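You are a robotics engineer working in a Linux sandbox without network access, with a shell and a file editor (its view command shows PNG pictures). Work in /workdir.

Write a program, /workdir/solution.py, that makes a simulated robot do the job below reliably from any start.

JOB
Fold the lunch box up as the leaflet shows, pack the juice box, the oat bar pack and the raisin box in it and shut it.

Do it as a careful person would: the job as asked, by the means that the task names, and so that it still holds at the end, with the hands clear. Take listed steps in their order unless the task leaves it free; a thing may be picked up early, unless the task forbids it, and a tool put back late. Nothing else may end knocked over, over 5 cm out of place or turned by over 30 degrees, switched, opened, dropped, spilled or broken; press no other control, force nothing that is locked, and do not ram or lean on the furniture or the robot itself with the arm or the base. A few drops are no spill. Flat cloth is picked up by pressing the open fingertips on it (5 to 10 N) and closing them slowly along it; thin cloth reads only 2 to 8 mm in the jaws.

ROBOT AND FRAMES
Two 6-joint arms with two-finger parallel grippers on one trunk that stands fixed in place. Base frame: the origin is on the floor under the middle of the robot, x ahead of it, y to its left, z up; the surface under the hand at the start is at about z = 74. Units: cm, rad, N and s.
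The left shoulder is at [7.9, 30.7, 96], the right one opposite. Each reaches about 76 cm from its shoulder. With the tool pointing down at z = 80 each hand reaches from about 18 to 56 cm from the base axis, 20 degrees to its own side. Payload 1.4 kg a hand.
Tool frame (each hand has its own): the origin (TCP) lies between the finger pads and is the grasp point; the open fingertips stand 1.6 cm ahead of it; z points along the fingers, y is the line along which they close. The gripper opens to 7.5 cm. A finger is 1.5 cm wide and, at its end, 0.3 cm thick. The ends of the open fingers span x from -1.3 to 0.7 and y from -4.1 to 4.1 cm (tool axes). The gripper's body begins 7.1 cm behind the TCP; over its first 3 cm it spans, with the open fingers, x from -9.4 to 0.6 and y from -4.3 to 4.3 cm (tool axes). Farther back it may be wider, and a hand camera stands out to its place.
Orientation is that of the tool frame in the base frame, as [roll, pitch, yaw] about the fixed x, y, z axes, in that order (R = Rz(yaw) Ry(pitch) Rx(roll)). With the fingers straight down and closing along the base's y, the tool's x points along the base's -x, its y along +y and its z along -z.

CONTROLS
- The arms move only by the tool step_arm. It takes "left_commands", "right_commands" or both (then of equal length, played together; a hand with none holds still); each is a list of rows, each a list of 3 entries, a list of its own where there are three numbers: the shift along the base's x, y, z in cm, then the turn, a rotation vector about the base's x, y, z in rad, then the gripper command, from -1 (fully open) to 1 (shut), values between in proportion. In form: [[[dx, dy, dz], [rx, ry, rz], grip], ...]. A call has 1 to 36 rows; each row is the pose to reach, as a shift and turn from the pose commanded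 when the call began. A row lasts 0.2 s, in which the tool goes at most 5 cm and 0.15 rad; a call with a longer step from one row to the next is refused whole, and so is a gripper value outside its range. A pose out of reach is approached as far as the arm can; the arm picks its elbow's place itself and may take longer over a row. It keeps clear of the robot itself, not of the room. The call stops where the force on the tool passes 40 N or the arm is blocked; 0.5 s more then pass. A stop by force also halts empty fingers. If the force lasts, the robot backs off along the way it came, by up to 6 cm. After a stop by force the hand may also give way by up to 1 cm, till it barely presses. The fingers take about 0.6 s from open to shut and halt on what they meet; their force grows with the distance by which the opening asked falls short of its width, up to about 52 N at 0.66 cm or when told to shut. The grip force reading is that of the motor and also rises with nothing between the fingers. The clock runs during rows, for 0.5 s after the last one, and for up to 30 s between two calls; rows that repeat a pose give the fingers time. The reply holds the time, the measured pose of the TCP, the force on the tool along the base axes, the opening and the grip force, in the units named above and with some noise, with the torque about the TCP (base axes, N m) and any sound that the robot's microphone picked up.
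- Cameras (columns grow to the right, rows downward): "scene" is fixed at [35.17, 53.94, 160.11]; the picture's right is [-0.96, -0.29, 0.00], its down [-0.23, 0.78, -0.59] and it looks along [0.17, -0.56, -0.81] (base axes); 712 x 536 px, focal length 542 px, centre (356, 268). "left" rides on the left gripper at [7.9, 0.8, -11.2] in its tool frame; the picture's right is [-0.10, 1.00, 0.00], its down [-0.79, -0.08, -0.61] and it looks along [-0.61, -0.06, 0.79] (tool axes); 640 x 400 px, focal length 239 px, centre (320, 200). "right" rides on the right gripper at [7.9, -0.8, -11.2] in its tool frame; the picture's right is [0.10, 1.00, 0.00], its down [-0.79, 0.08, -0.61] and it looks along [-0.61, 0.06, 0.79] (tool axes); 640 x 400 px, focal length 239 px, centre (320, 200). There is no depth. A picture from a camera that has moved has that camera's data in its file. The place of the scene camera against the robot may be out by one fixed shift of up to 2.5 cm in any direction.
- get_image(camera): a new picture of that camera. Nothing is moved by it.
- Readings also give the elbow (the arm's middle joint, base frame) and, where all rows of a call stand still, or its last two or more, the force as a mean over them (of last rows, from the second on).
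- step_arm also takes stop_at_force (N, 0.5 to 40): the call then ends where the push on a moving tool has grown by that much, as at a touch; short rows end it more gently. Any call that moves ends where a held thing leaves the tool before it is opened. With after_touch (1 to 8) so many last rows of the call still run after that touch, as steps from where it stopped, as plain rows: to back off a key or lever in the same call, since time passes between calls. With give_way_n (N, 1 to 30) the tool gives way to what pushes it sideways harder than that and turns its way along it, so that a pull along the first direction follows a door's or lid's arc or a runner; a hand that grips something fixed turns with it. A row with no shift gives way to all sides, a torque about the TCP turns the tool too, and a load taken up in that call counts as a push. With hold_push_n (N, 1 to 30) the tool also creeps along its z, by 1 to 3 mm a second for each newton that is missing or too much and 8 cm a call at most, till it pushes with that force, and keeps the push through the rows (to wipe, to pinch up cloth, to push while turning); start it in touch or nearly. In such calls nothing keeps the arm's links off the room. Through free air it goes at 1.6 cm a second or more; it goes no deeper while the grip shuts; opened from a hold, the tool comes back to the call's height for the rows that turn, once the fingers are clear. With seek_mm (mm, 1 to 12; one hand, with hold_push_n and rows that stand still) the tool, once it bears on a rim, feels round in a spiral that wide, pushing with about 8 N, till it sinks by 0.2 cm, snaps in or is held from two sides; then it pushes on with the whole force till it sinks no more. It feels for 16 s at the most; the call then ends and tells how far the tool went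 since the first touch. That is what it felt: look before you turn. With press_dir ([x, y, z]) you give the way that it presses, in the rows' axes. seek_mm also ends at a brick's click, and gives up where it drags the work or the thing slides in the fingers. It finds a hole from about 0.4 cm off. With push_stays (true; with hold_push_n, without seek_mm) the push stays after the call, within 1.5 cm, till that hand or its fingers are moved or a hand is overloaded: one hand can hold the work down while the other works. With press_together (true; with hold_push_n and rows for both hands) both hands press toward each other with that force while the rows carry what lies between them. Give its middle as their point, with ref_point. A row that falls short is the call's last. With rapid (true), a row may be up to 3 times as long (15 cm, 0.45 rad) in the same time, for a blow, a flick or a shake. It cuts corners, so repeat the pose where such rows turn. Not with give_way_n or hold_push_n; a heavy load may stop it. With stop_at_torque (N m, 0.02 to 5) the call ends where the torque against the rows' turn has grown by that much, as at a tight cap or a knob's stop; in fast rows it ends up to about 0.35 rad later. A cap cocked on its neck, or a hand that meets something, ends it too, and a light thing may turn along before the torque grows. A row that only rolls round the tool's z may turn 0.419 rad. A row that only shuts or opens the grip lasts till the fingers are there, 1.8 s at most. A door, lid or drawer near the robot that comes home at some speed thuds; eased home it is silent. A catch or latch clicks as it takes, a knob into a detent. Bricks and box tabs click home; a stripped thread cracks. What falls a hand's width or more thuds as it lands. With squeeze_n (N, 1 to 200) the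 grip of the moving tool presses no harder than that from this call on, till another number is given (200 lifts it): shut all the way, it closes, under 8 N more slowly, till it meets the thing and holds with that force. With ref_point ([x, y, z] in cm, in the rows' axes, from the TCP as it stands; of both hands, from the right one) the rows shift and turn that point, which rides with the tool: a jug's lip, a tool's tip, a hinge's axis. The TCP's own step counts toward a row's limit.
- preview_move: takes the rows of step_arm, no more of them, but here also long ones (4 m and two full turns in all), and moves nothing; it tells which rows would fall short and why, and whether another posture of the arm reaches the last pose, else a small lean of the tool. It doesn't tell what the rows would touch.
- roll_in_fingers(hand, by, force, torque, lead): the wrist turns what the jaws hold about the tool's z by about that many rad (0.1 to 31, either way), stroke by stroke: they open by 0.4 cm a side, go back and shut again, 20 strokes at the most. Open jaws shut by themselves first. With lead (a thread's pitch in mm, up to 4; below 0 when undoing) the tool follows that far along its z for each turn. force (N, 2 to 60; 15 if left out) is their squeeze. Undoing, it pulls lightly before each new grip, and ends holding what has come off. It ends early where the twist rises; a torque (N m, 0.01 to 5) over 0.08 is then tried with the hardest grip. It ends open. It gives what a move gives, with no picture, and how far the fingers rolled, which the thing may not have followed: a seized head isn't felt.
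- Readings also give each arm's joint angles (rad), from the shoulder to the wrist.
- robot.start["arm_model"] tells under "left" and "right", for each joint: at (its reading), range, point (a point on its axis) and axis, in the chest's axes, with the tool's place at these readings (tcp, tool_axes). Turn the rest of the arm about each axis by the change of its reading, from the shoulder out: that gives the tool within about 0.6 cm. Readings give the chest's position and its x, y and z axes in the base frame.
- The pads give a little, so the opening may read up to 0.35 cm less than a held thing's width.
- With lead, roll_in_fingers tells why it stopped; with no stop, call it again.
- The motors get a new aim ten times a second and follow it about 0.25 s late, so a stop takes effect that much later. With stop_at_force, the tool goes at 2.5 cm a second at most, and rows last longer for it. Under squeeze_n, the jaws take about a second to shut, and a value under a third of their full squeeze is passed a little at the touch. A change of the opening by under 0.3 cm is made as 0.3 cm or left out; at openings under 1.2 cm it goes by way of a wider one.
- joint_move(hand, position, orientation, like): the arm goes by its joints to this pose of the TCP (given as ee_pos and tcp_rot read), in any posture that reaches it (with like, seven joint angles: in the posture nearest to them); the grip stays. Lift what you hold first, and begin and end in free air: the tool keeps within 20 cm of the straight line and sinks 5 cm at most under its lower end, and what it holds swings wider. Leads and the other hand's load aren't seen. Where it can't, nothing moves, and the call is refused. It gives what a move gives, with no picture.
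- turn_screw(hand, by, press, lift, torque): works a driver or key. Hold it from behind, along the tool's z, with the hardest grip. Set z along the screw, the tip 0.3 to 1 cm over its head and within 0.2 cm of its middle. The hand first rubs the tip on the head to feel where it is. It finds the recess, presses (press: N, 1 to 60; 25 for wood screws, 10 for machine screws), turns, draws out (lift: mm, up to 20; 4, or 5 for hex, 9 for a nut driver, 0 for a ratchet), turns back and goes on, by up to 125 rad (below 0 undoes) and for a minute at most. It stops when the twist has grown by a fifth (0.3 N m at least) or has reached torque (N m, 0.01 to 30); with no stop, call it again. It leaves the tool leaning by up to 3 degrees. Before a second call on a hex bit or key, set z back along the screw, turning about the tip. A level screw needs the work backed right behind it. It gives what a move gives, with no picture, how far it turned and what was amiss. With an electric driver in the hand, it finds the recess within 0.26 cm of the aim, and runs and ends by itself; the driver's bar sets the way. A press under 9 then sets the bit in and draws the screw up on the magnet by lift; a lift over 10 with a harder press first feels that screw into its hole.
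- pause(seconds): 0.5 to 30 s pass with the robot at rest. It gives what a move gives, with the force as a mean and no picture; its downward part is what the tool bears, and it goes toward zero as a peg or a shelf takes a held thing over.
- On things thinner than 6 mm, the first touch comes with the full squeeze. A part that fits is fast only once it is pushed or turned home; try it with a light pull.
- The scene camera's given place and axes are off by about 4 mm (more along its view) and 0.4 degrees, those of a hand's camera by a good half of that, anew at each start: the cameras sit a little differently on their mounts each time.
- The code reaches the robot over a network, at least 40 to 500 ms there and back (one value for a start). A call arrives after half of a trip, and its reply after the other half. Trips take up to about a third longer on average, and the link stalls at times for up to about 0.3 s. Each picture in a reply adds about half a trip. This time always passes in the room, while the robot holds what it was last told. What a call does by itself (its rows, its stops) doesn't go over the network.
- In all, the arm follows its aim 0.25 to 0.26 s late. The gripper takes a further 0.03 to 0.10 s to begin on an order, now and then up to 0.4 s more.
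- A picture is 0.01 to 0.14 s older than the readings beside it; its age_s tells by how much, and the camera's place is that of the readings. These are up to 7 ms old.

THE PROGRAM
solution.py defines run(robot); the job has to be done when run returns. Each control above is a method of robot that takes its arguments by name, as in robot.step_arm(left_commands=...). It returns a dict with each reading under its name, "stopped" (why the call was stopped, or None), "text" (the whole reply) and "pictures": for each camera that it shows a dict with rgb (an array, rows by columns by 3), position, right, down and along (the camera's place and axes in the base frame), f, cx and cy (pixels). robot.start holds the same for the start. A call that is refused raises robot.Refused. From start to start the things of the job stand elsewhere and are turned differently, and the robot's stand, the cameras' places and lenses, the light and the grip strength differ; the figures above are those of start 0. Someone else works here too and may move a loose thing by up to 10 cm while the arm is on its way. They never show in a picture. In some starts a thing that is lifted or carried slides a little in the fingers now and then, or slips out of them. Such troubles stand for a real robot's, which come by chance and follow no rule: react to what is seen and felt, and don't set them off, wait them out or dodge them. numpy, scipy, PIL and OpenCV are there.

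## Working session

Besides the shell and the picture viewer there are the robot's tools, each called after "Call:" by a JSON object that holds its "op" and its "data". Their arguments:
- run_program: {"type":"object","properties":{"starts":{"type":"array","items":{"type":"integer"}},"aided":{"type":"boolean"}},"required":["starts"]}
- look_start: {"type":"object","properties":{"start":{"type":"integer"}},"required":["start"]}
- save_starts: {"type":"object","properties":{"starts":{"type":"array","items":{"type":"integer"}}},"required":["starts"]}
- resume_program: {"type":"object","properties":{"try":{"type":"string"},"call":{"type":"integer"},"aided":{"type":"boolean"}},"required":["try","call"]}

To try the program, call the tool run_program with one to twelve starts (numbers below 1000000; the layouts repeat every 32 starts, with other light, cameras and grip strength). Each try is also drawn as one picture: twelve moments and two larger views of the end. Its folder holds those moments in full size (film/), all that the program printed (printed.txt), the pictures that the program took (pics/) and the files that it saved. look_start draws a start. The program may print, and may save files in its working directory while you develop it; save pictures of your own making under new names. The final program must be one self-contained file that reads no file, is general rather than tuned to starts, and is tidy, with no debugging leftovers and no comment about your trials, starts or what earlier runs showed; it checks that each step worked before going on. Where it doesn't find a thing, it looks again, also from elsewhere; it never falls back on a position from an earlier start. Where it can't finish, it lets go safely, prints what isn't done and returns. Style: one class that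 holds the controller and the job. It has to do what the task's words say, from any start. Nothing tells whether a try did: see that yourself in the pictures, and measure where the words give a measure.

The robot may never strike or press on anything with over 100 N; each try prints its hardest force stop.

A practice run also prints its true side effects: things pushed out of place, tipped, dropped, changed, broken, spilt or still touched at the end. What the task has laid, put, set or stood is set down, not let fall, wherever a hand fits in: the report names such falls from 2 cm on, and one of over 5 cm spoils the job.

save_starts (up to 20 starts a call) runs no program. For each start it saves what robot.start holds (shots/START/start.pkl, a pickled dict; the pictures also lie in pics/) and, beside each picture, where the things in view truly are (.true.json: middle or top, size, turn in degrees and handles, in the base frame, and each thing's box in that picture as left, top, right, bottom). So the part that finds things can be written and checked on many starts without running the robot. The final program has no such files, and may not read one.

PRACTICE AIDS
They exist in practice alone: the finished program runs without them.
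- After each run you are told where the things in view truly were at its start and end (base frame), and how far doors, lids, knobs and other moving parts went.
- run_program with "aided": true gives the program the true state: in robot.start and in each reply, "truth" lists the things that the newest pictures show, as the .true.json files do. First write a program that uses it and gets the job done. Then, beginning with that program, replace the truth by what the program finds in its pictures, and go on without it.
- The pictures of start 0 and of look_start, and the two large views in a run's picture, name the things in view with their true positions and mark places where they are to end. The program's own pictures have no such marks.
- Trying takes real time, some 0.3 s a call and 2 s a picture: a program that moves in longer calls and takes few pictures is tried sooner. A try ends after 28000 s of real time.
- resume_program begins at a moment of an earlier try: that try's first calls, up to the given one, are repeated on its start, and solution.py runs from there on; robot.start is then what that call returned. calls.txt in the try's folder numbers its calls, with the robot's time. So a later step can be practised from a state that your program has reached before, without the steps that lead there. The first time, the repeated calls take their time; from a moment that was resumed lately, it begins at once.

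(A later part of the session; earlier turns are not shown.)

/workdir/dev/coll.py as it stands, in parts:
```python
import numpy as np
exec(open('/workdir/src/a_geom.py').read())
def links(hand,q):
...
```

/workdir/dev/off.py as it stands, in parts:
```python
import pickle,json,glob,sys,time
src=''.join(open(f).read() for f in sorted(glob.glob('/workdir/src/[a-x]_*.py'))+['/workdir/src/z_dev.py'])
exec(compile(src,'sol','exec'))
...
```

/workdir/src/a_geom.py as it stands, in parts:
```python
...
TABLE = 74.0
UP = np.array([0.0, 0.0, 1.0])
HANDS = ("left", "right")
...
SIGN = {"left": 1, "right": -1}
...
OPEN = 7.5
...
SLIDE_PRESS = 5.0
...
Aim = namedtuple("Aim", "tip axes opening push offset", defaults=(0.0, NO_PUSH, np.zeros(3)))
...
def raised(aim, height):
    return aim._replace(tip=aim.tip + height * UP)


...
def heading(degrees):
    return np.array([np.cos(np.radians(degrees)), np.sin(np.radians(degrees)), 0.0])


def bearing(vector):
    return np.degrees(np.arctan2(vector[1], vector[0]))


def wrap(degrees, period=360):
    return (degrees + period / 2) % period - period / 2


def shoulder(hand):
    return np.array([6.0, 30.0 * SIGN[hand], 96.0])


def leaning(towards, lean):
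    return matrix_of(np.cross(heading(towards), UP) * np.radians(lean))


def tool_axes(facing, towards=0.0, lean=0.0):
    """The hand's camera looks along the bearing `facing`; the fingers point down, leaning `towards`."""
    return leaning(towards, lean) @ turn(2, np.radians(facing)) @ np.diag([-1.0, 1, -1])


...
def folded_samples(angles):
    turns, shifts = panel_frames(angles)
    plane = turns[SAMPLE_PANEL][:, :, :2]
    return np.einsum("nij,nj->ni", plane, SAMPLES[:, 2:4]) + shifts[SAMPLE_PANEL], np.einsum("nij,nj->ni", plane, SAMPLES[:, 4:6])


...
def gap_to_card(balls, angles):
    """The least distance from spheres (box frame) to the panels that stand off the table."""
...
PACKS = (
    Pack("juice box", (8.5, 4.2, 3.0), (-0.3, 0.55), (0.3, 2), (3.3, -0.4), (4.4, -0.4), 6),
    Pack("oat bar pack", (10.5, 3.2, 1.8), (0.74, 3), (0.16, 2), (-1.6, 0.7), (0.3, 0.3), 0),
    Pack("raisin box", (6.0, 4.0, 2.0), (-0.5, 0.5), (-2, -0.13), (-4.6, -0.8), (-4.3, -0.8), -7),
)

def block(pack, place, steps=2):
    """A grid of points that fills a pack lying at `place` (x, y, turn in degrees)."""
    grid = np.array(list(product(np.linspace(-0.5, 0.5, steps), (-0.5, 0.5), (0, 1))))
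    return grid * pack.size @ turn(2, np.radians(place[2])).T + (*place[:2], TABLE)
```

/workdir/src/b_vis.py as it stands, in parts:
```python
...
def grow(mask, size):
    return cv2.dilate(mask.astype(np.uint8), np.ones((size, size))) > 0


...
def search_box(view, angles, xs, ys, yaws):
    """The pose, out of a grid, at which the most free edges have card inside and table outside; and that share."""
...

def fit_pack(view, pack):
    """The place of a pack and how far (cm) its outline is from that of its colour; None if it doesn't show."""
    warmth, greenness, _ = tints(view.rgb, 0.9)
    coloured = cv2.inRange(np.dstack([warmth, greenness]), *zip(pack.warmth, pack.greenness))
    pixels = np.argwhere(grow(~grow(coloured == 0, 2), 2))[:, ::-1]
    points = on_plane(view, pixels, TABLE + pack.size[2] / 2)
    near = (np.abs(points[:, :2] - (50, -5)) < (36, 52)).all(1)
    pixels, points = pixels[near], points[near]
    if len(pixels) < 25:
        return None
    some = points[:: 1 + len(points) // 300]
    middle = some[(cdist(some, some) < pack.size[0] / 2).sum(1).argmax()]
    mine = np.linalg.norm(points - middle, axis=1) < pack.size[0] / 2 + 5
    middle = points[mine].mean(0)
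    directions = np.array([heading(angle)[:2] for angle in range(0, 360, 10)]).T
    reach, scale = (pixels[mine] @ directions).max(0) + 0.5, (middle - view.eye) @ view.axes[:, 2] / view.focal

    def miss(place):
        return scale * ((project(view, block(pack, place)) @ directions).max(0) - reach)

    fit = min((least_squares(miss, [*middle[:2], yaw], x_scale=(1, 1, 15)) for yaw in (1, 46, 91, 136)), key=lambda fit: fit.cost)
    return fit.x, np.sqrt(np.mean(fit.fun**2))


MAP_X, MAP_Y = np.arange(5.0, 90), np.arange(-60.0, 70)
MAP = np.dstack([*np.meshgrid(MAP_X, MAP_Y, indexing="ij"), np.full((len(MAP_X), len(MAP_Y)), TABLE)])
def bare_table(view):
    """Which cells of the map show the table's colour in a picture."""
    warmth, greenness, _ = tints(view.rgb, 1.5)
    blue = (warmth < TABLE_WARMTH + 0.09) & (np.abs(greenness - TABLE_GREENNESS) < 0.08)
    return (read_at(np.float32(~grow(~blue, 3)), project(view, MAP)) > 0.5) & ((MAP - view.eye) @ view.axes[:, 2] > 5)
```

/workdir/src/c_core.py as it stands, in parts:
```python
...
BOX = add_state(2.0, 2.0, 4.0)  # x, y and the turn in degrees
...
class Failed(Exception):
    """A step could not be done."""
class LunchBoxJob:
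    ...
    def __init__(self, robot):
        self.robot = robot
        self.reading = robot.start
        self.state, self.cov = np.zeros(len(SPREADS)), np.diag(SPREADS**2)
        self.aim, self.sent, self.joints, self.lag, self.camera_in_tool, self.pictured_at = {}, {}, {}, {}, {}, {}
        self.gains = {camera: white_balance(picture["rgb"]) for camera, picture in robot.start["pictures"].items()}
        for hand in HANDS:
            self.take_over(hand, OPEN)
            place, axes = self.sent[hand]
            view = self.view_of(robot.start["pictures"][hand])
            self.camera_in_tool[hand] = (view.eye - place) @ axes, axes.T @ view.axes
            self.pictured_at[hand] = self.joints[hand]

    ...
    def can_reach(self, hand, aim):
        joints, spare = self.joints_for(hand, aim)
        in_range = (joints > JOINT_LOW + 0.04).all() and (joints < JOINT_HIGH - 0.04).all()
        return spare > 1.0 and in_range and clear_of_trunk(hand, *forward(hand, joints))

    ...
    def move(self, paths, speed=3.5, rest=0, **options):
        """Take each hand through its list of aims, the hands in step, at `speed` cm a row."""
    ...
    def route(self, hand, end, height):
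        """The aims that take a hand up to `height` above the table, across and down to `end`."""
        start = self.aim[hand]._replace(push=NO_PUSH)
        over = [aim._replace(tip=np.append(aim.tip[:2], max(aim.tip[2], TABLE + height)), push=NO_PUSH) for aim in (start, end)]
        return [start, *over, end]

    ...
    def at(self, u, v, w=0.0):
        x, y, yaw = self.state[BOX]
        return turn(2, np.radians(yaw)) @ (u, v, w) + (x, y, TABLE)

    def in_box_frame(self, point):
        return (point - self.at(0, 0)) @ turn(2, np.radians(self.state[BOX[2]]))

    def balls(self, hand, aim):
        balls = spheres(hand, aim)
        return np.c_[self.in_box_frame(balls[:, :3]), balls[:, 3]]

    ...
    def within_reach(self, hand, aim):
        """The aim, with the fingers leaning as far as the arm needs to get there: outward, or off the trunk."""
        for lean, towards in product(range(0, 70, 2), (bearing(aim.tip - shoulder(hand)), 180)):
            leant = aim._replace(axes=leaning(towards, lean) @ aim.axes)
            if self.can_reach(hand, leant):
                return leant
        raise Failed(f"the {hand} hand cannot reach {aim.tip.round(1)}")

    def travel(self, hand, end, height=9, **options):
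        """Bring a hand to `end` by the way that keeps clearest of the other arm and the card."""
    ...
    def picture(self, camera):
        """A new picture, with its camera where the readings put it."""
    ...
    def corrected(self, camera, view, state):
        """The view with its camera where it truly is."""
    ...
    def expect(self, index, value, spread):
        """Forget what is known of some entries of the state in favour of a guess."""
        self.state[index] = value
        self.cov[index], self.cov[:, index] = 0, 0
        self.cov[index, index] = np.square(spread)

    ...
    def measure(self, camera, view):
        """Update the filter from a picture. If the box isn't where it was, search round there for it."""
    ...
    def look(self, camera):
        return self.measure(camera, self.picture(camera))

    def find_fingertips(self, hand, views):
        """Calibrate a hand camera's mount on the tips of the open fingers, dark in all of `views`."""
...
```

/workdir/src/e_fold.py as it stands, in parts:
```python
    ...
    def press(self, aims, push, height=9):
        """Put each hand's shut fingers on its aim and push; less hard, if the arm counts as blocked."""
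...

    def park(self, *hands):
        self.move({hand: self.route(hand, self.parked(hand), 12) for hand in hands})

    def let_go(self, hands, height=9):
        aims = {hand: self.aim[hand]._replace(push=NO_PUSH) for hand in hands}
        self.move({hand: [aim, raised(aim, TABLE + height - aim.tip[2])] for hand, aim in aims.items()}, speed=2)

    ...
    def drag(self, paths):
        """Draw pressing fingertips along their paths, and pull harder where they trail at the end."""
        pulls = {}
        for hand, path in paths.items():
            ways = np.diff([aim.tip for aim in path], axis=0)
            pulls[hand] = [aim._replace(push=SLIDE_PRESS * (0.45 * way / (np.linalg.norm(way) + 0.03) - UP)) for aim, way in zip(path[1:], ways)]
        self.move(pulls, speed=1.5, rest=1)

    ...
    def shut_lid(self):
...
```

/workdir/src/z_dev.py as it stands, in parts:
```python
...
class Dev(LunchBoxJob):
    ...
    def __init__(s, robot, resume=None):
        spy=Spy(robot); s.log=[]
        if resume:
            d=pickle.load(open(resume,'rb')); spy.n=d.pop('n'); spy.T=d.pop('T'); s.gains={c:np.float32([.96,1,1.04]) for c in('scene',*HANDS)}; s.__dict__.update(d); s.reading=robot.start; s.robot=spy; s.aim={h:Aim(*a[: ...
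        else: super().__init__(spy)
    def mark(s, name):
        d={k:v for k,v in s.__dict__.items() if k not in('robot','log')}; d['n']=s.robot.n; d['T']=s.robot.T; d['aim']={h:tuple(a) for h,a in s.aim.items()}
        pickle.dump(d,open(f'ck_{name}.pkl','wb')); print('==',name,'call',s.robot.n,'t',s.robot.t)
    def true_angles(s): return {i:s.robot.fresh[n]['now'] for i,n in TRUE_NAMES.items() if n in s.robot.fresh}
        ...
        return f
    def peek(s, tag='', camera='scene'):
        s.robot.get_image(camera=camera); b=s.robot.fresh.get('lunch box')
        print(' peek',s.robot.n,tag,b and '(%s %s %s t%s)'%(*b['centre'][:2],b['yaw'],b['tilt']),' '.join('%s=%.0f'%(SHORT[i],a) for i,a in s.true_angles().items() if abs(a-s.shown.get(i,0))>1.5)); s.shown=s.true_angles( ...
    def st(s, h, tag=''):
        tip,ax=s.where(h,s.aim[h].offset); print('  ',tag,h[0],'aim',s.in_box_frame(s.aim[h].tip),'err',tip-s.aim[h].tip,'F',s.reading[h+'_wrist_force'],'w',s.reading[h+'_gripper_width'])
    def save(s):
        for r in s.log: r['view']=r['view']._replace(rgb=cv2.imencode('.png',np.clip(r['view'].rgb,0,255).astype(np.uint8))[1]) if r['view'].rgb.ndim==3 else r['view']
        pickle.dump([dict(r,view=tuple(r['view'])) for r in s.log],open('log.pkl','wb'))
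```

View /workdir/dev/v.png

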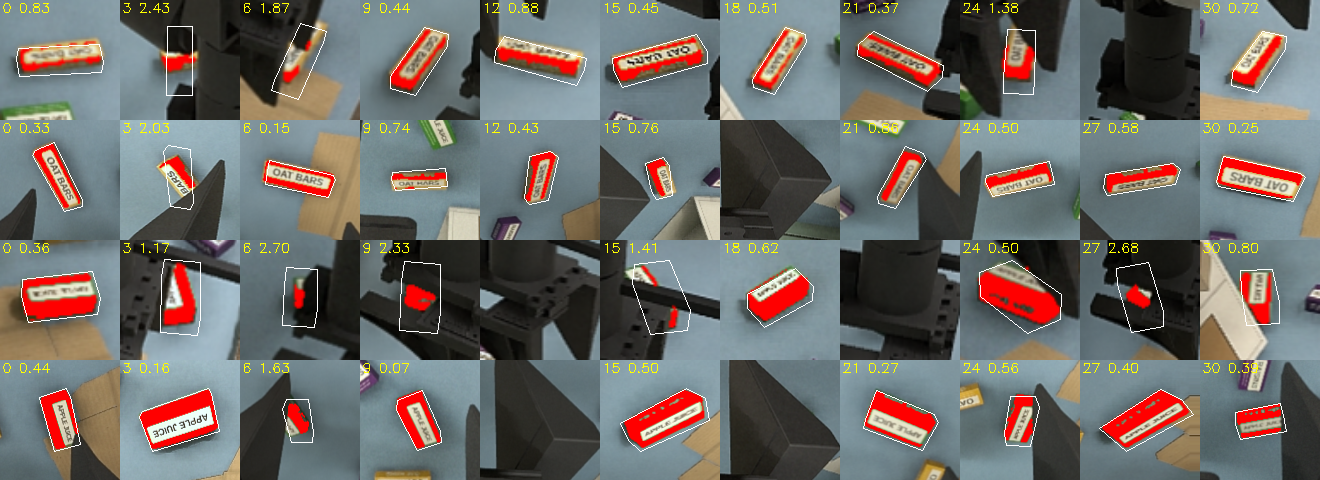

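```bash
cd /workdir; cat > src/d_job.py <<'E'
    # ------------------------------------------------------------ getting ready

    @staticmethod
    def parked(hand):
        return Aim(np.array([26.0, 42.0 * SIGN[hand], TABLE + 20]), tool_axes(0), OPEN)

    def park(self, *hands):
        self.move({hand: self.route(hand, self.parked(hand), 12) for hand in hands})

    def lookout(self, hand, spot, height=13, facing=0):
        """An aim from which a hand's camera sees the table round `spot` (x, y)."""
        reach = np.append(spot[:2], TABLE + height) - shoulder(hand)
        outward, distance = bearing(reach), np.hypot(*reach[:2])
        tip = shoulder(hand) + reach + heading(outward) * (np.clip(distance - 3, 24, 52) - distance)
        return self.within_reach(hand, Aim(tip, tool_axes(outward + facing, outward, 12), OPEN))

    def find_box(self):
        """Search the whole table for the box: with the fixed camera, then from several places with the hands'."""
        self.park(*HANDS)
        for camera, spot in [("scene", None)] + [(hand, (42, y)) for y in (15, 0, 30) for hand in HANDS]:
            if spot:
                self.travel(camera, self.lookout(camera, spot, 22), 22, rest=3)
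            view = self.picture(camera)
            grid = np.arange(24, 66, 2), np.arange(-16, 46, 2), np.arange(-180, 180, 4)
            self.expect(BOX, search_box(self.corrected(camera, view, self.state), self.angles, *grid)[0], (3, 3, 5))
            found = self.measure(camera, view)
            if spot:
                self.park(camera)
            if found:
                return
        raise Failed("the lunch box was not found")

    def calibrate(self, hand):
        """Look at the flat blank from several postures of an arm; returns the pictures."""
        views, seen = [], 0
        for shift, height, facing in ((0, 17, 0), (4, 11, 65), (-4, 12, -65), (-8, 8, 0)):
            self.move({hand: [self.lookout(hand, self.at(0, 4) + (0, shift, 0), height, facing)]}, rest=3)
            views.append(self.picture(hand))
            seen += bool(self.measure(hand, views[-1]))
        self.find_fingertips(hand, views)
        if seen < 3:
            raise Failed(f"the {hand} hand's camera did not make out the blank")
        return views

    def survey(self):
        """Find the blank, calibrate both arms on it, and chart the table and the packs."""
        self.find_box()
        for hand in HANDS:
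            for view in self.calibrate(hand):
                self.chart(hand, view)
            self.move({hand: [self.lookout(hand, (42, 28 * SIGN[hand]), 20)]}, rest=3)
            self.chart(hand, self.picture(hand))
            self.park(hand)
        view = self.picture("scene")
        self.measure("scene", view)
        self.chart("scene", view)
        self.draw_bounds()

    def chart(self, camera, view):
        """Note the bare table and the packs that a picture shows."""
        view = self.corrected(camera, view, self.state)
        self.bare |= bare_table(view)
        for pack in PACKS:
            sighting = fit_pack(view, pack)
            if sighting and sighting.miss < self.packs.get(pack, Sighting(None, 3)).miss:
                self.packs[pack] = sighting

    def draw_bounds(self):
        """From the chart, find the table's near edge, its right end, and for each y the x at which the leaflet begins."""
        self.edge = MAP_X[np.argmax(self.bare.sum(1) > 12)] - 0.5
        self.right_end = MAP_Y[np.argmax(self.bare[MAP_X < 60].sum(0) > 8)]
        things = [block(pack, place, 6) for pack, (place, _) in self.packs.items()] + [np.array([self.at(*spot) for spot in folded_samples(self.angles)[0]])]
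        free = self.bare.astype(np.uint8)
        for points in things:
            cv2.fillConvexPoly(free, cv2.convexHull(np.int32(np.rint(points[:, 1::-1] - (MAP_Y[0], MAP_X[0])))), 1)
        taken = grow(~grow(free, 5), 5) & (MAP[..., 0] > 46) | (MAP[..., 0] == MAP_X[-1])
        self.foot = median_filter(MAP_X[taken.argmax(0)], 7)

    def room_behind(self, points):
        """How far these points may go along x before one of them meets the leaflet."""
        return (np.interp(points[:, 1], MAP_Y, self.foot) - points[:, 0]).min()

E
cat > src/f_pack.py <<'E'

    # ------------------------------------------------------------ the packs

    def sight(self, pack):
        """Look for a pack with the right hand's camera; a clear view of it is kept as its place."""
        sighting = fit_pack(self.corrected("right", self.picture("right"), self.state), pack)
        if sighting and sighting.miss < CLEAR_VIEW:
            self.packs[pack] = sighting
        return sighting

    def locate(self, pack):
        """Get a close, clear view of a pack: where it was last seen, or else from one lookout after another."""
        spots = [self.packs[pack].place] if pack in self.packs else []
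        spots += [(44, -22), (28, -20), (60, -8), (40, 2), (42, -42), (64, -28), (42, 20)]
        for _ in range(12):
            spot = spots.pop(0)
            self.travel("right", self.lookout("right", spot), 14, rest=3)
            sighting = self.sight(pack)
            away = sighting and np.linalg.norm(sighting.place[:2] - spot[:2])
            if sighting and sighting.miss < CLEAR_VIEW and away < 8:
                return sighting.place
            if sighting and away > 3:
                spots.insert(0, sighting.place)
            if not spots:
                break
        raise Failed(f"the {pack.name} was not found")

    @staticmethod
    def pack_aim(pack, place, lean, opening=0.0, height=0.0):
        """An aim with the fingers either side of a pack, leaning along it."""
        tip = np.append(place[:2], TABLE + max(0.5, pack.size[2] - 1.9) + height)
        return Aim(tip, tool_axes(place[2], place[2], lean), opening)

    def plan_grip(self, pack, place, leans):
        """The pack's place, turned the way that the hand faces, and the lean; None if it can't be gripped like that."""
        outward = bearing(np.append(place[:2], 0) - shoulder("right"))
        ways = sorted((place[2], place[2] + 180), key=lambda way: abs(wrap(way - outward - 20)))
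        for lean, way in product(leans, ways):
            aim = self.pack_aim(pack, (*place[:2], way), lean, OPEN)
            if all(self.can_reach("right", raised(aim, height)) for height in (0, 8)) and gap_to_card(self.balls("right", aim), self.angles) > 0.3:
                return np.append(place[:2], way), lean
        return None

    def pick(self, pack, leans):
        """Grip a pack, looking at it again from just above; returns the hand's lean."""
        for _ in range(4):
            plan = self.plan_grip(pack, self.packs[pack].place, leans)
            if not plan:
                raise Failed(f"the {pack.name} can't be gripped where it lies")
            self.travel("right", self.pack_aim(pack, *plan, OPEN, 7), 10, rest=3)
            sighting = self.sight(pack)
            if not sighting or sighting.miss > CLEAR_VIEW:
                raise Failed(f"the {pack.name} is not where it was")
            place, lean = plan[0] + (*(sighting.place - plan[0])[:2], wrap(sighting.place[2] - plan[0][2], 180)), plan[1]
            if np.linalg.norm((place - plan[0]) / (1, 1, 5)) < 2.5:
                break
        aim = partial(self.pack_aim, pack, place, lean)
        self.move({"right": [aim(OPEN, 4), aim(OPEN)]}, speed=1.5, rest=1)
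        self.move({"right": [aim(0)]}, rest=5, squeeze_n=PACK_SQUEEZE)
        self.st('right', 'gripped')
        self.check_held(pack)
        self.carrying = True
        return lean

    def check_held(self, pack):
        if not pack.size[2] - 0.6 < self.reading["right_gripper_width"] < pack.size[1] + 0.5:
            raise Failed(f"the {pack.name} is not in the jaws")

    def leave_pack(self, pack, gap):
        """Open the jaws by `gap` and draw the hand up."""
        self.check_held(pack)
        self.st('right', 'leaving')
        self.carrying = False
        aim = self.aim["right"]._replace(opening=min(OPEN, self.reading["right_gripper_width"] + gap))
        self.move({"right": [aim]}, rest=3, squeeze_n=200)
        self.move({"right": [raised(aim, 9), raised(aim, 10)._replace(opening=OPEN)]}, speed=1.5, rest=2)

    def draw_pack(self, pack, place):
        """With the fingertips on top of a pack that is too far off to grip, draw it nearer."""
        top = np.append(place[:2], TABLE + pack.size[2])
        outward = bearing(top - shoulder("right"))
        way = heading(min(outward, 40) + 10) * np.clip(np.linalg.norm((top - shoulder("right"))[:2]) - 46, 6, 16)
        path = [self.within_reach("right", Aim(top - part * way, tool_axes(outward + 90, outward, 15))) for part in np.linspace(0, 1, 7)]
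        self.press({"right": path[0]}, -SLIDE_PRESS * UP)
        self.drag({"right": path})
        self.st('right', 'drawn')
        self.let_go(["right"], 10)
        self.packs[pack] = Sighting(place - way, CLEAR_VIEW)

    def free_spot(self, pack, lean):
        """A place for a pack on the table's right, clear of the other things and of the folding."""
        others = [block(other, place, 8) for other, (place, _) in self.packs.items() if other != pack]
        others.append([self.at(*spot) for spot in folded_samples(self.angles)[0]])
        others = np.vstack(others)[:, :2]
        for y, x in product(np.arange(PACKS_ROW, self.right_end + 6, -3), np.arange(max(self.edge + 5, 30), 58)):
            place = np.array([x, y, 90])
            reachable = all(self.can_reach("right", self.pack_aim(pack, place, tilt, 0, height)) for tilt, height in ((lean, 0), (lean, 5), (20, 0), (20, 8)))
            if reachable and cdist(block(pack, place, 8)[:, :2], others).min() > 3.5:
                return place
        raise Failed(f"there is no room to put the {pack.name} aside")

    def put_aside(self, pack):
        """Bring a pack to where it is out of the way of the folding and easy to grip."""
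        for _ in range(6):
            place = self.locate(pack)
            if block(pack, place)[:, 1].max() < PACKS_ROW + 8 and self.plan_grip(pack, place, PACKING_LEANS):
                return
            if not self.plan_grip(pack, place, ANY_LEAN):
                self.draw_pack(pack, place)
                continue
            lean = self.pick(pack, ANY_LEAN)
            aim = partial(self.pack_aim, pack, self.free_spot(pack, lean), lean, 0.0)
            self.move({"right": [raised(self.aim["right"], 4.2), aim(4.2)]}, speed=2.5)
            self.move({"right": [aim(0.05)]}, speed=1, rest=2)
            self.packs[pack] = Sighting(np.append(aim().tip[:2], 90), CLEAR_VIEW)
            self.leave_pack(pack, 2)
        raise Failed(f"the {pack.name} could not be put aside")

    def in_tray(self, place):
        return (np.abs(self.in_box_frame(np.append(place[:2], TABLE))[:2]) < (7, 4.5)).all()

    def stow(self, pack):
        """Lower a pack into the tray, slide it to its place there and leave it."""
        place = self.locate(pack)
        if self.in_tray(place):
            return
        if not self.plan_grip(pack, place, PACKING_LEANS):
            self.put_aside(pack)
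        lean = self.pick(pack, PACKING_LEANS)

        def aim(spot, height):
            yaw = self.state[BOX[2]]
            level = self.pack_aim(pack, np.append(self.at(*spot)[:2], yaw + 90), lean, 0, height + 0.035 * abs(pack.roll))
            return level._replace(axes=leaning(yaw, pack.roll) @ level.axes)

        self.move({"right": [raised(self.aim["right"], 8), aim(pack.lowered, 8)]}, speed=2.5, rest=3)
        self.look("right")
        self.check_held(pack)
        self.move({"right": [aim(pack.lowered, 7.5), aim(pack.lowered, 0.6), aim(pack.left, 0.5), aim(pack.left, 0.15)]}, speed=1, rest=2)
        self.packs[pack] = Sighting(np.append(self.aim["right"].tip[:2], 90), CLEAR_VIEW)
        self.leave_pack(pack, 0.8)
        sighting = self.sight(pack)
        if not sighting or not self.in_tray(sighting.place):
            raise Failed(f"the {pack.name} is not in the box")
E
python3 - <<'E'
p='/workdir/src/b_vis.py'; s=open(p).read()
s=s.replace("    return fit.x, np.sqrt(np.mean(fit.fun**2))","    return Sighting(fit.x, np.sqrt(np.mean(fit.fun**2)))")
s=s.replace('''def fit_pack(view, pack):
    """The place of a pack and how far (cm) its outline is from that of its colour; None if it doesn't show."""''','''# A pack's place (x, y, turn) and by how many cm its outline misses that of its colour in the picture.
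Sighting = namedtuple("Sighting", "place miss")
CLEAR_VIEW = 0.6


def fit_pack(view, pack):
    """The sighting of a pack in a picture; None if it doesn't show."""''')
open(p,'w').write(s)
p='/workdir/src/a_geom.py'; s=open(p).read()
s=s.replace('''

def block(pack''','''PACKS_ROW = -30.0  # the y at which packs wait during the folding
PACK_SQUEEZE = 14.0
PACKING_LEANS = (20, 15, 25, 10, 30)
ANY_LEAN = PACKING_LEANS + (0, 35, 40, -10, -20)


def block(pack''')
open(p,'w').write(s)
p='/workdir/src/c_core.py'; s=open(p).read()
s=s.replace("""        self.gains = {""","""        self.bare, self.packs = np.zeros(MAP.shape[:2], bool), {}
        self.gains = {""")
open(p,'w').write(s)
p='/workdir/src/e_fold.py'; s=open(p).read()
s=s.replace('''    def park(self, *hands):
        self.move({hand: self.route(hand, self.parked(hand), 12) for hand in hands})

''','')
open(p,'w').write(s)
p='/workdir/src/z_dev.py'; s=open(p).read()
s=s.replace("""    def peek(s""","""    def sight(s, pack):
        g=super().sight(pack); t=s.robot.fresh.get(pack.name)
        print(' sight',s.robot.n,pack.name[0],g and '%s miss %.2f'%(g.place,g.miss),t and '(%s %s %s yaw %s t%s)'%(*t['centre'],t['yaw'],t['tilt'])); return g
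    def peek(s""")
s=s.replace("d['aim']={h:tuple(a) for h,a in s.aim.items()}","d['aim']={h:tuple(a) for h,a in s.aim.items()}; d['packs']={PACKS.index(p):tuple(g) for p,g in s.packs.items()}")
s=s.replace("s.reading=robot.start; s.robot=spy;","s.reading=robot.start; s.robot=spy; s.packs={PACKS[i]:Sighting(*g) for i,g in d.get('packs',{}).items()};")
open(p,'w').write(s)
E
cat > dev/f4.py <<'E'
def run(robot):
    j=Dev(robot,'/workdir/runs/087_start22/ck_rest.pkl'); j.use_truth=False; j.edge=19; j.right_end=-50; h='right'
    try:
        j.park('left')
        for p in PACKS: j.stow(p); j.mark(p.name[0])
        j.peek('packed','right')
        j.shut_lid()
        j.park('right'); j.peek('later'); print(j.true_angles())
    except Failed as e: print('FAILED',e)
    j.save()
E
./mk f4
```

```text
(no output)
```

Call:
{"op": "resume_program", "data": {"try": "087_start22", "call": 341, "aided": true}}

```text
start 22: the program ran to its end; ended at 1050 s after 83 calls; force stops 0; side effects: none; picture: runs/088_start22/film.png
truly, at the start (base frame, cm): lunch box middle [38.9, 14.1, 74.1], turned 13.0 degrees; juice box middle [52.2, -18.5, 75.5], turned -35.0 degrees; lunch box inside top [38.9, 14.2, 74.2], turned 13.0 degrees; oat bar pack middle [36.4, -24.3, 74.9], turned -127.0 degrees; raisin box middle [22.9, -16.9, 75.0], turned 37.0 degrees; lunch box left side middle [27.5, 11.4, 74.1], turned to -0.0 degrees (shut 90.0, open 0.0); lunch box left front ear middle [29.6, 2.3, 74.1], turned to -0.0 degrees (shut 90.0, open 0.0); lunch box left back ear middle [25.4, 20.6, 74.1], turned to 0.0 degrees (shut 90.0, open 0.0); lunch box front wall middle [41.1, 4.5, 74.1], turned to -0.0 degrees (shut 90.0, open 0.0); lunch box back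 wall middle [36.7, 23.6, 74.1], turned to -0.0 degrees (shut 90.0, open 0.0); lunch box wall top middle [41.9, 1.2, 74.1], turned to -0.0 degrees (shut 90.0, open 0.0); lunch box inner wall middle [42.6, -2.0, 74.1], turned to -0.0 degrees (shut 90.0, open 0.0); lunch box right side middle [50.3, 16.7, 74.1], turned to -0.0 degrees (shut 90.0, open 0.0); lunch box left lid wing middle [24.2, 30.8, 74.1], turned to 0.0 degrees (shut 90.0, open 0.0); lunch box lid middle [34.6, 32.8, 74.1], turned to 0.0 degrees (shut 90.0, open 0.0); lunch box right front ear middle [52.4, 7.5, 74.1], turned to -0.0 degrees (shut 90.0, open 0.0)
truly, at the end (base frame, cm): lunch box middle [40.7, 0.4, 74.1], turned 1.0 degrees; juice box middle [44.8, 0.1, 75.7], turned 91.0 degrees; lunch box inside top [40.7, 0.5, 74.2], turned 1.0 degrees; lunch box lid middle [40.7, 0.9, 80.3], turned to 92.2 degrees (shut 90.0, open 0.0); lunch box wall top middle [40.8, -6.2, 80.3], turned to 85.1 degrees (shut 90.0, open 0.0); lunch box lid flap middle [40.8, -5.5, 77.5], turned to 87.7 degrees (shut 90.0, open 0.0); lunch box inner wall middle [40.8, -5.9, 77.3], turned to 94.2 degrees (shut 90.0, open 0.0); lunch box front wall middle [40.8, -6.4, 77.2], turned to 89.6 degrees (shut 90.0, open 0.0); lunch box left lid wing middle [32.4, 0.4, 77.9], turned to 89.7 degrees (shut 90.0, open 0.0); lunch box right front ear middle [46.5, -6.0, 77.2], turned to 89.6 degrees (shut 90.0, open 0.0); lunch box left side middle [32.0, 0.2, 77.2], turned to 89.4 degrees (shut 90.0, open 0.0); lunch box right lid wing middle [48.7, 0.7, 78.0], turned to 95.9 degrees (shut 90.0, open 0.0); lunch box back wall middle [40.5, 7.2, 77.2], turned to 88.1 degrees (shut 90.0, open 0.0); lunch box right side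 middle [49.3, 0.5, 77.2], turned to 89.4 degrees (shut 90.0, open 0.0); lunch box left back ear middle [34.9, 6.7, 77.2], turned to 89.5 degrees (shut 90.0, open 0.0); lunch box right back ear middle [46.2, 7.0, 77.2], turned to 89.5 degrees (shut 90.0, open 0.0)
truly, parts that move: lunch box left side turns from 90 (shut) to 0 (open) degrees: -0 at the start, -0 to 89.5 on the way, 89.4 at the end; lunch box left front ear turns from 90 (shut) to 0 (open) degrees: -0 at the start, -0 to 89.6 on the way, 89.6 at the end; lunch box left back ear turns from 90 (shut) to 0 (open) degrees: 0 at the start, 0 to 90 on the way, 89.5 at the end; lunch box front wall turns from 90 (shut) to 0 (open) degrees: -0 at the start, -0 to 90.4 on the way, 89.6 at the end; lunch box back wall turns from 90 (shut) to 0 (open) degrees: -0 at the start, -0.1 to 90.4 on the way, 88.1 at the end; lunch box wall top turns from 90 (shut) to 0 (open) degrees: -0 at the start, -0 to 87.3 on the way, 85.1 at the end; lunch box inner wall turns from 90 (shut) to 0 (open) degrees: -0 at the start, -0 to 94.2 on the way, 94.2 at the end; lunch box right side turns from 90 (shut) to 0 (open) degrees: -0 at the start, -0 to 89.4 on the way, 89.4 at the end
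 (22.9 -16.9 75.0 yaw 37.0 t0)
 sight 378 r [ 22.7 -17.1  38.1] miss 0.17 (22.9 -16.9 75.0 yaw 37.0 t0)
   gripped r aim [-16.8 -17.9   0.5] err [-0.2 -0.1 -0.2] F [0.0, 0.3, -0.1] w 3.96
   leaving r aim [ -9.4 -30.8   0.5] err [-0.1 -0.1 -0. ] F [-0.5, 0.3, 0.8] w 3.96
 sight 386 r [ 29.8 -29.7  89. ] miss 0.21 (29.8 -29.6 75.0 yaw 89.0 t0)
 sight 388 r [ 29.7 -29.7  90. ] miss 0.19 (29.8 -29.6 75.0 yaw 89.0 t0)
   gripped r aim [ -9.7 -30.4   0.5] err [-0.3 -0.  -0.1] F [-0.3, -0.2, 0.2] w 3.96
 look 392 r 139/171 box [40.6  0.5  0.6] (40.7 0.7 0.0 t0) 
   leaving r aim [-4.3 -0.8  0.9] err [-0.5 -0.1  0.5] F [-1.5, -0.7, 3.1] w 3.94
 sight 396 r [35.8  0.5 87. ] miss 0.32 (35.9 -0.3 75.2 yaw 90.0 t0)
== r call 396 t 992.3
 peek 397 packed (40.7 0.7 0.0 t0) Eb+=87 B=40
 peek 402 half (40.7 0.4 1.0 t0) Eb-=90 B=90 L=44 W+=96 Fl=75
== half call 402 t 1008.4
    l aim [-1.   2.4 10.5] err [-0.  -0.   0.1] F [-2.0, 0.6, 0.7] w 0.0
    r aim [-1.  -5.7 13.1] err [-0.1  0.1 -0.3] F [0.1, -0.8, 1.3] w 0.0
 peek 405 (48, np.float64(75.06833582928877)) (40.7 0.4 1.0 t0) Eb+=90 Fl=84
7.823206086706945
    l aim [-1.   2.4 10.5] err [-0.  -0.   0.1] F [-0.7, 1.9, 0.9] w 0.0
    r aim [-1.  -5.4 12.7] err [-0.1  0.2 -0.3] F [-2.6, -1.8, 0.5] w 0.0
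 peek 407 (48, 85) (40.7 0.4 1.0 t0) Fl=92
7.371365082982052
    l aim [-1.   2.3 10.4] err [-0.1 -0.1  0.1] F [-1.8, 2.8, 0.9] w 0.0
    r aim [-1.  -4.9 11.6] err [-0.2  0.2 -0.2] F [1.1, -0.8, 0.6] w 0.0
 peek 409 (50, 100) (40.7 0.4 1.0 t0) Ef+=90 L=46 Fl=105
6.599836700166548
    l aim [-1.   2.  10.1] err [-0.1 -0.1  0.1] F [-0.8, 1.2, 1.6] w 0.0
    r aim [-1.  -4.6 10.5] err [-0.1  0.3  0.1] F [2.2, -0.8, 1.6] w 0.0
 peek 411 (54, 112) (40.7 0.4 1.0 t0) Ef-=90 L=50 Fl=116
5.918205099078661
    l aim [-1.   1.4  9.2] err [-0.1 -0.1  0.1] F [-1.1, 2.1, 0.2] w 0.0
    r aim [-1.  -5.2  8.5] err [-0.1  0.3  0.1] F [-3.9, -1.5, 0.8] w 0.0
 peek 413 (64, 112) (40.7 0.4 1.0 t0) Ef+=90 L=61 Fl=119
5.900618559115943
    l aim [-1.   1.   8.1] err [-0.1  0.1  0.1] F [-0.3, 1.8, 0.7] w 0.0
    r aim [-1.  -5.6  6.2] err [-0.   0.3  0.2] F [0.3, 0.3, 2.2] w 0.0
 peek 415 (75, 108) (40.7 0.4 1.0 t0) L=74 Fl=114
6.128867286928299
 peek 417 in (40.7 0.4 1.0 t0) Fl=99
 peek 420 pressed (40.7 0.3 1.0 t0) S-=90 S+=89 B=90 L=92 Fl=88
 peek 422 free (40.7 0.3 1.0 t0) B=88
 peek 424 later (40.7 0.4 1.0 t0) Eb+=90
{1: 89.4, 2: 89.4, 4: 89.5, 5: 89.6, 6: 89.5, 7: 89.6, 8: 85.1, 9: 94.2, 10: 88.1, 11: 92.2, 12: 89.7, 13: 95.9, 14: 87.7}
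```

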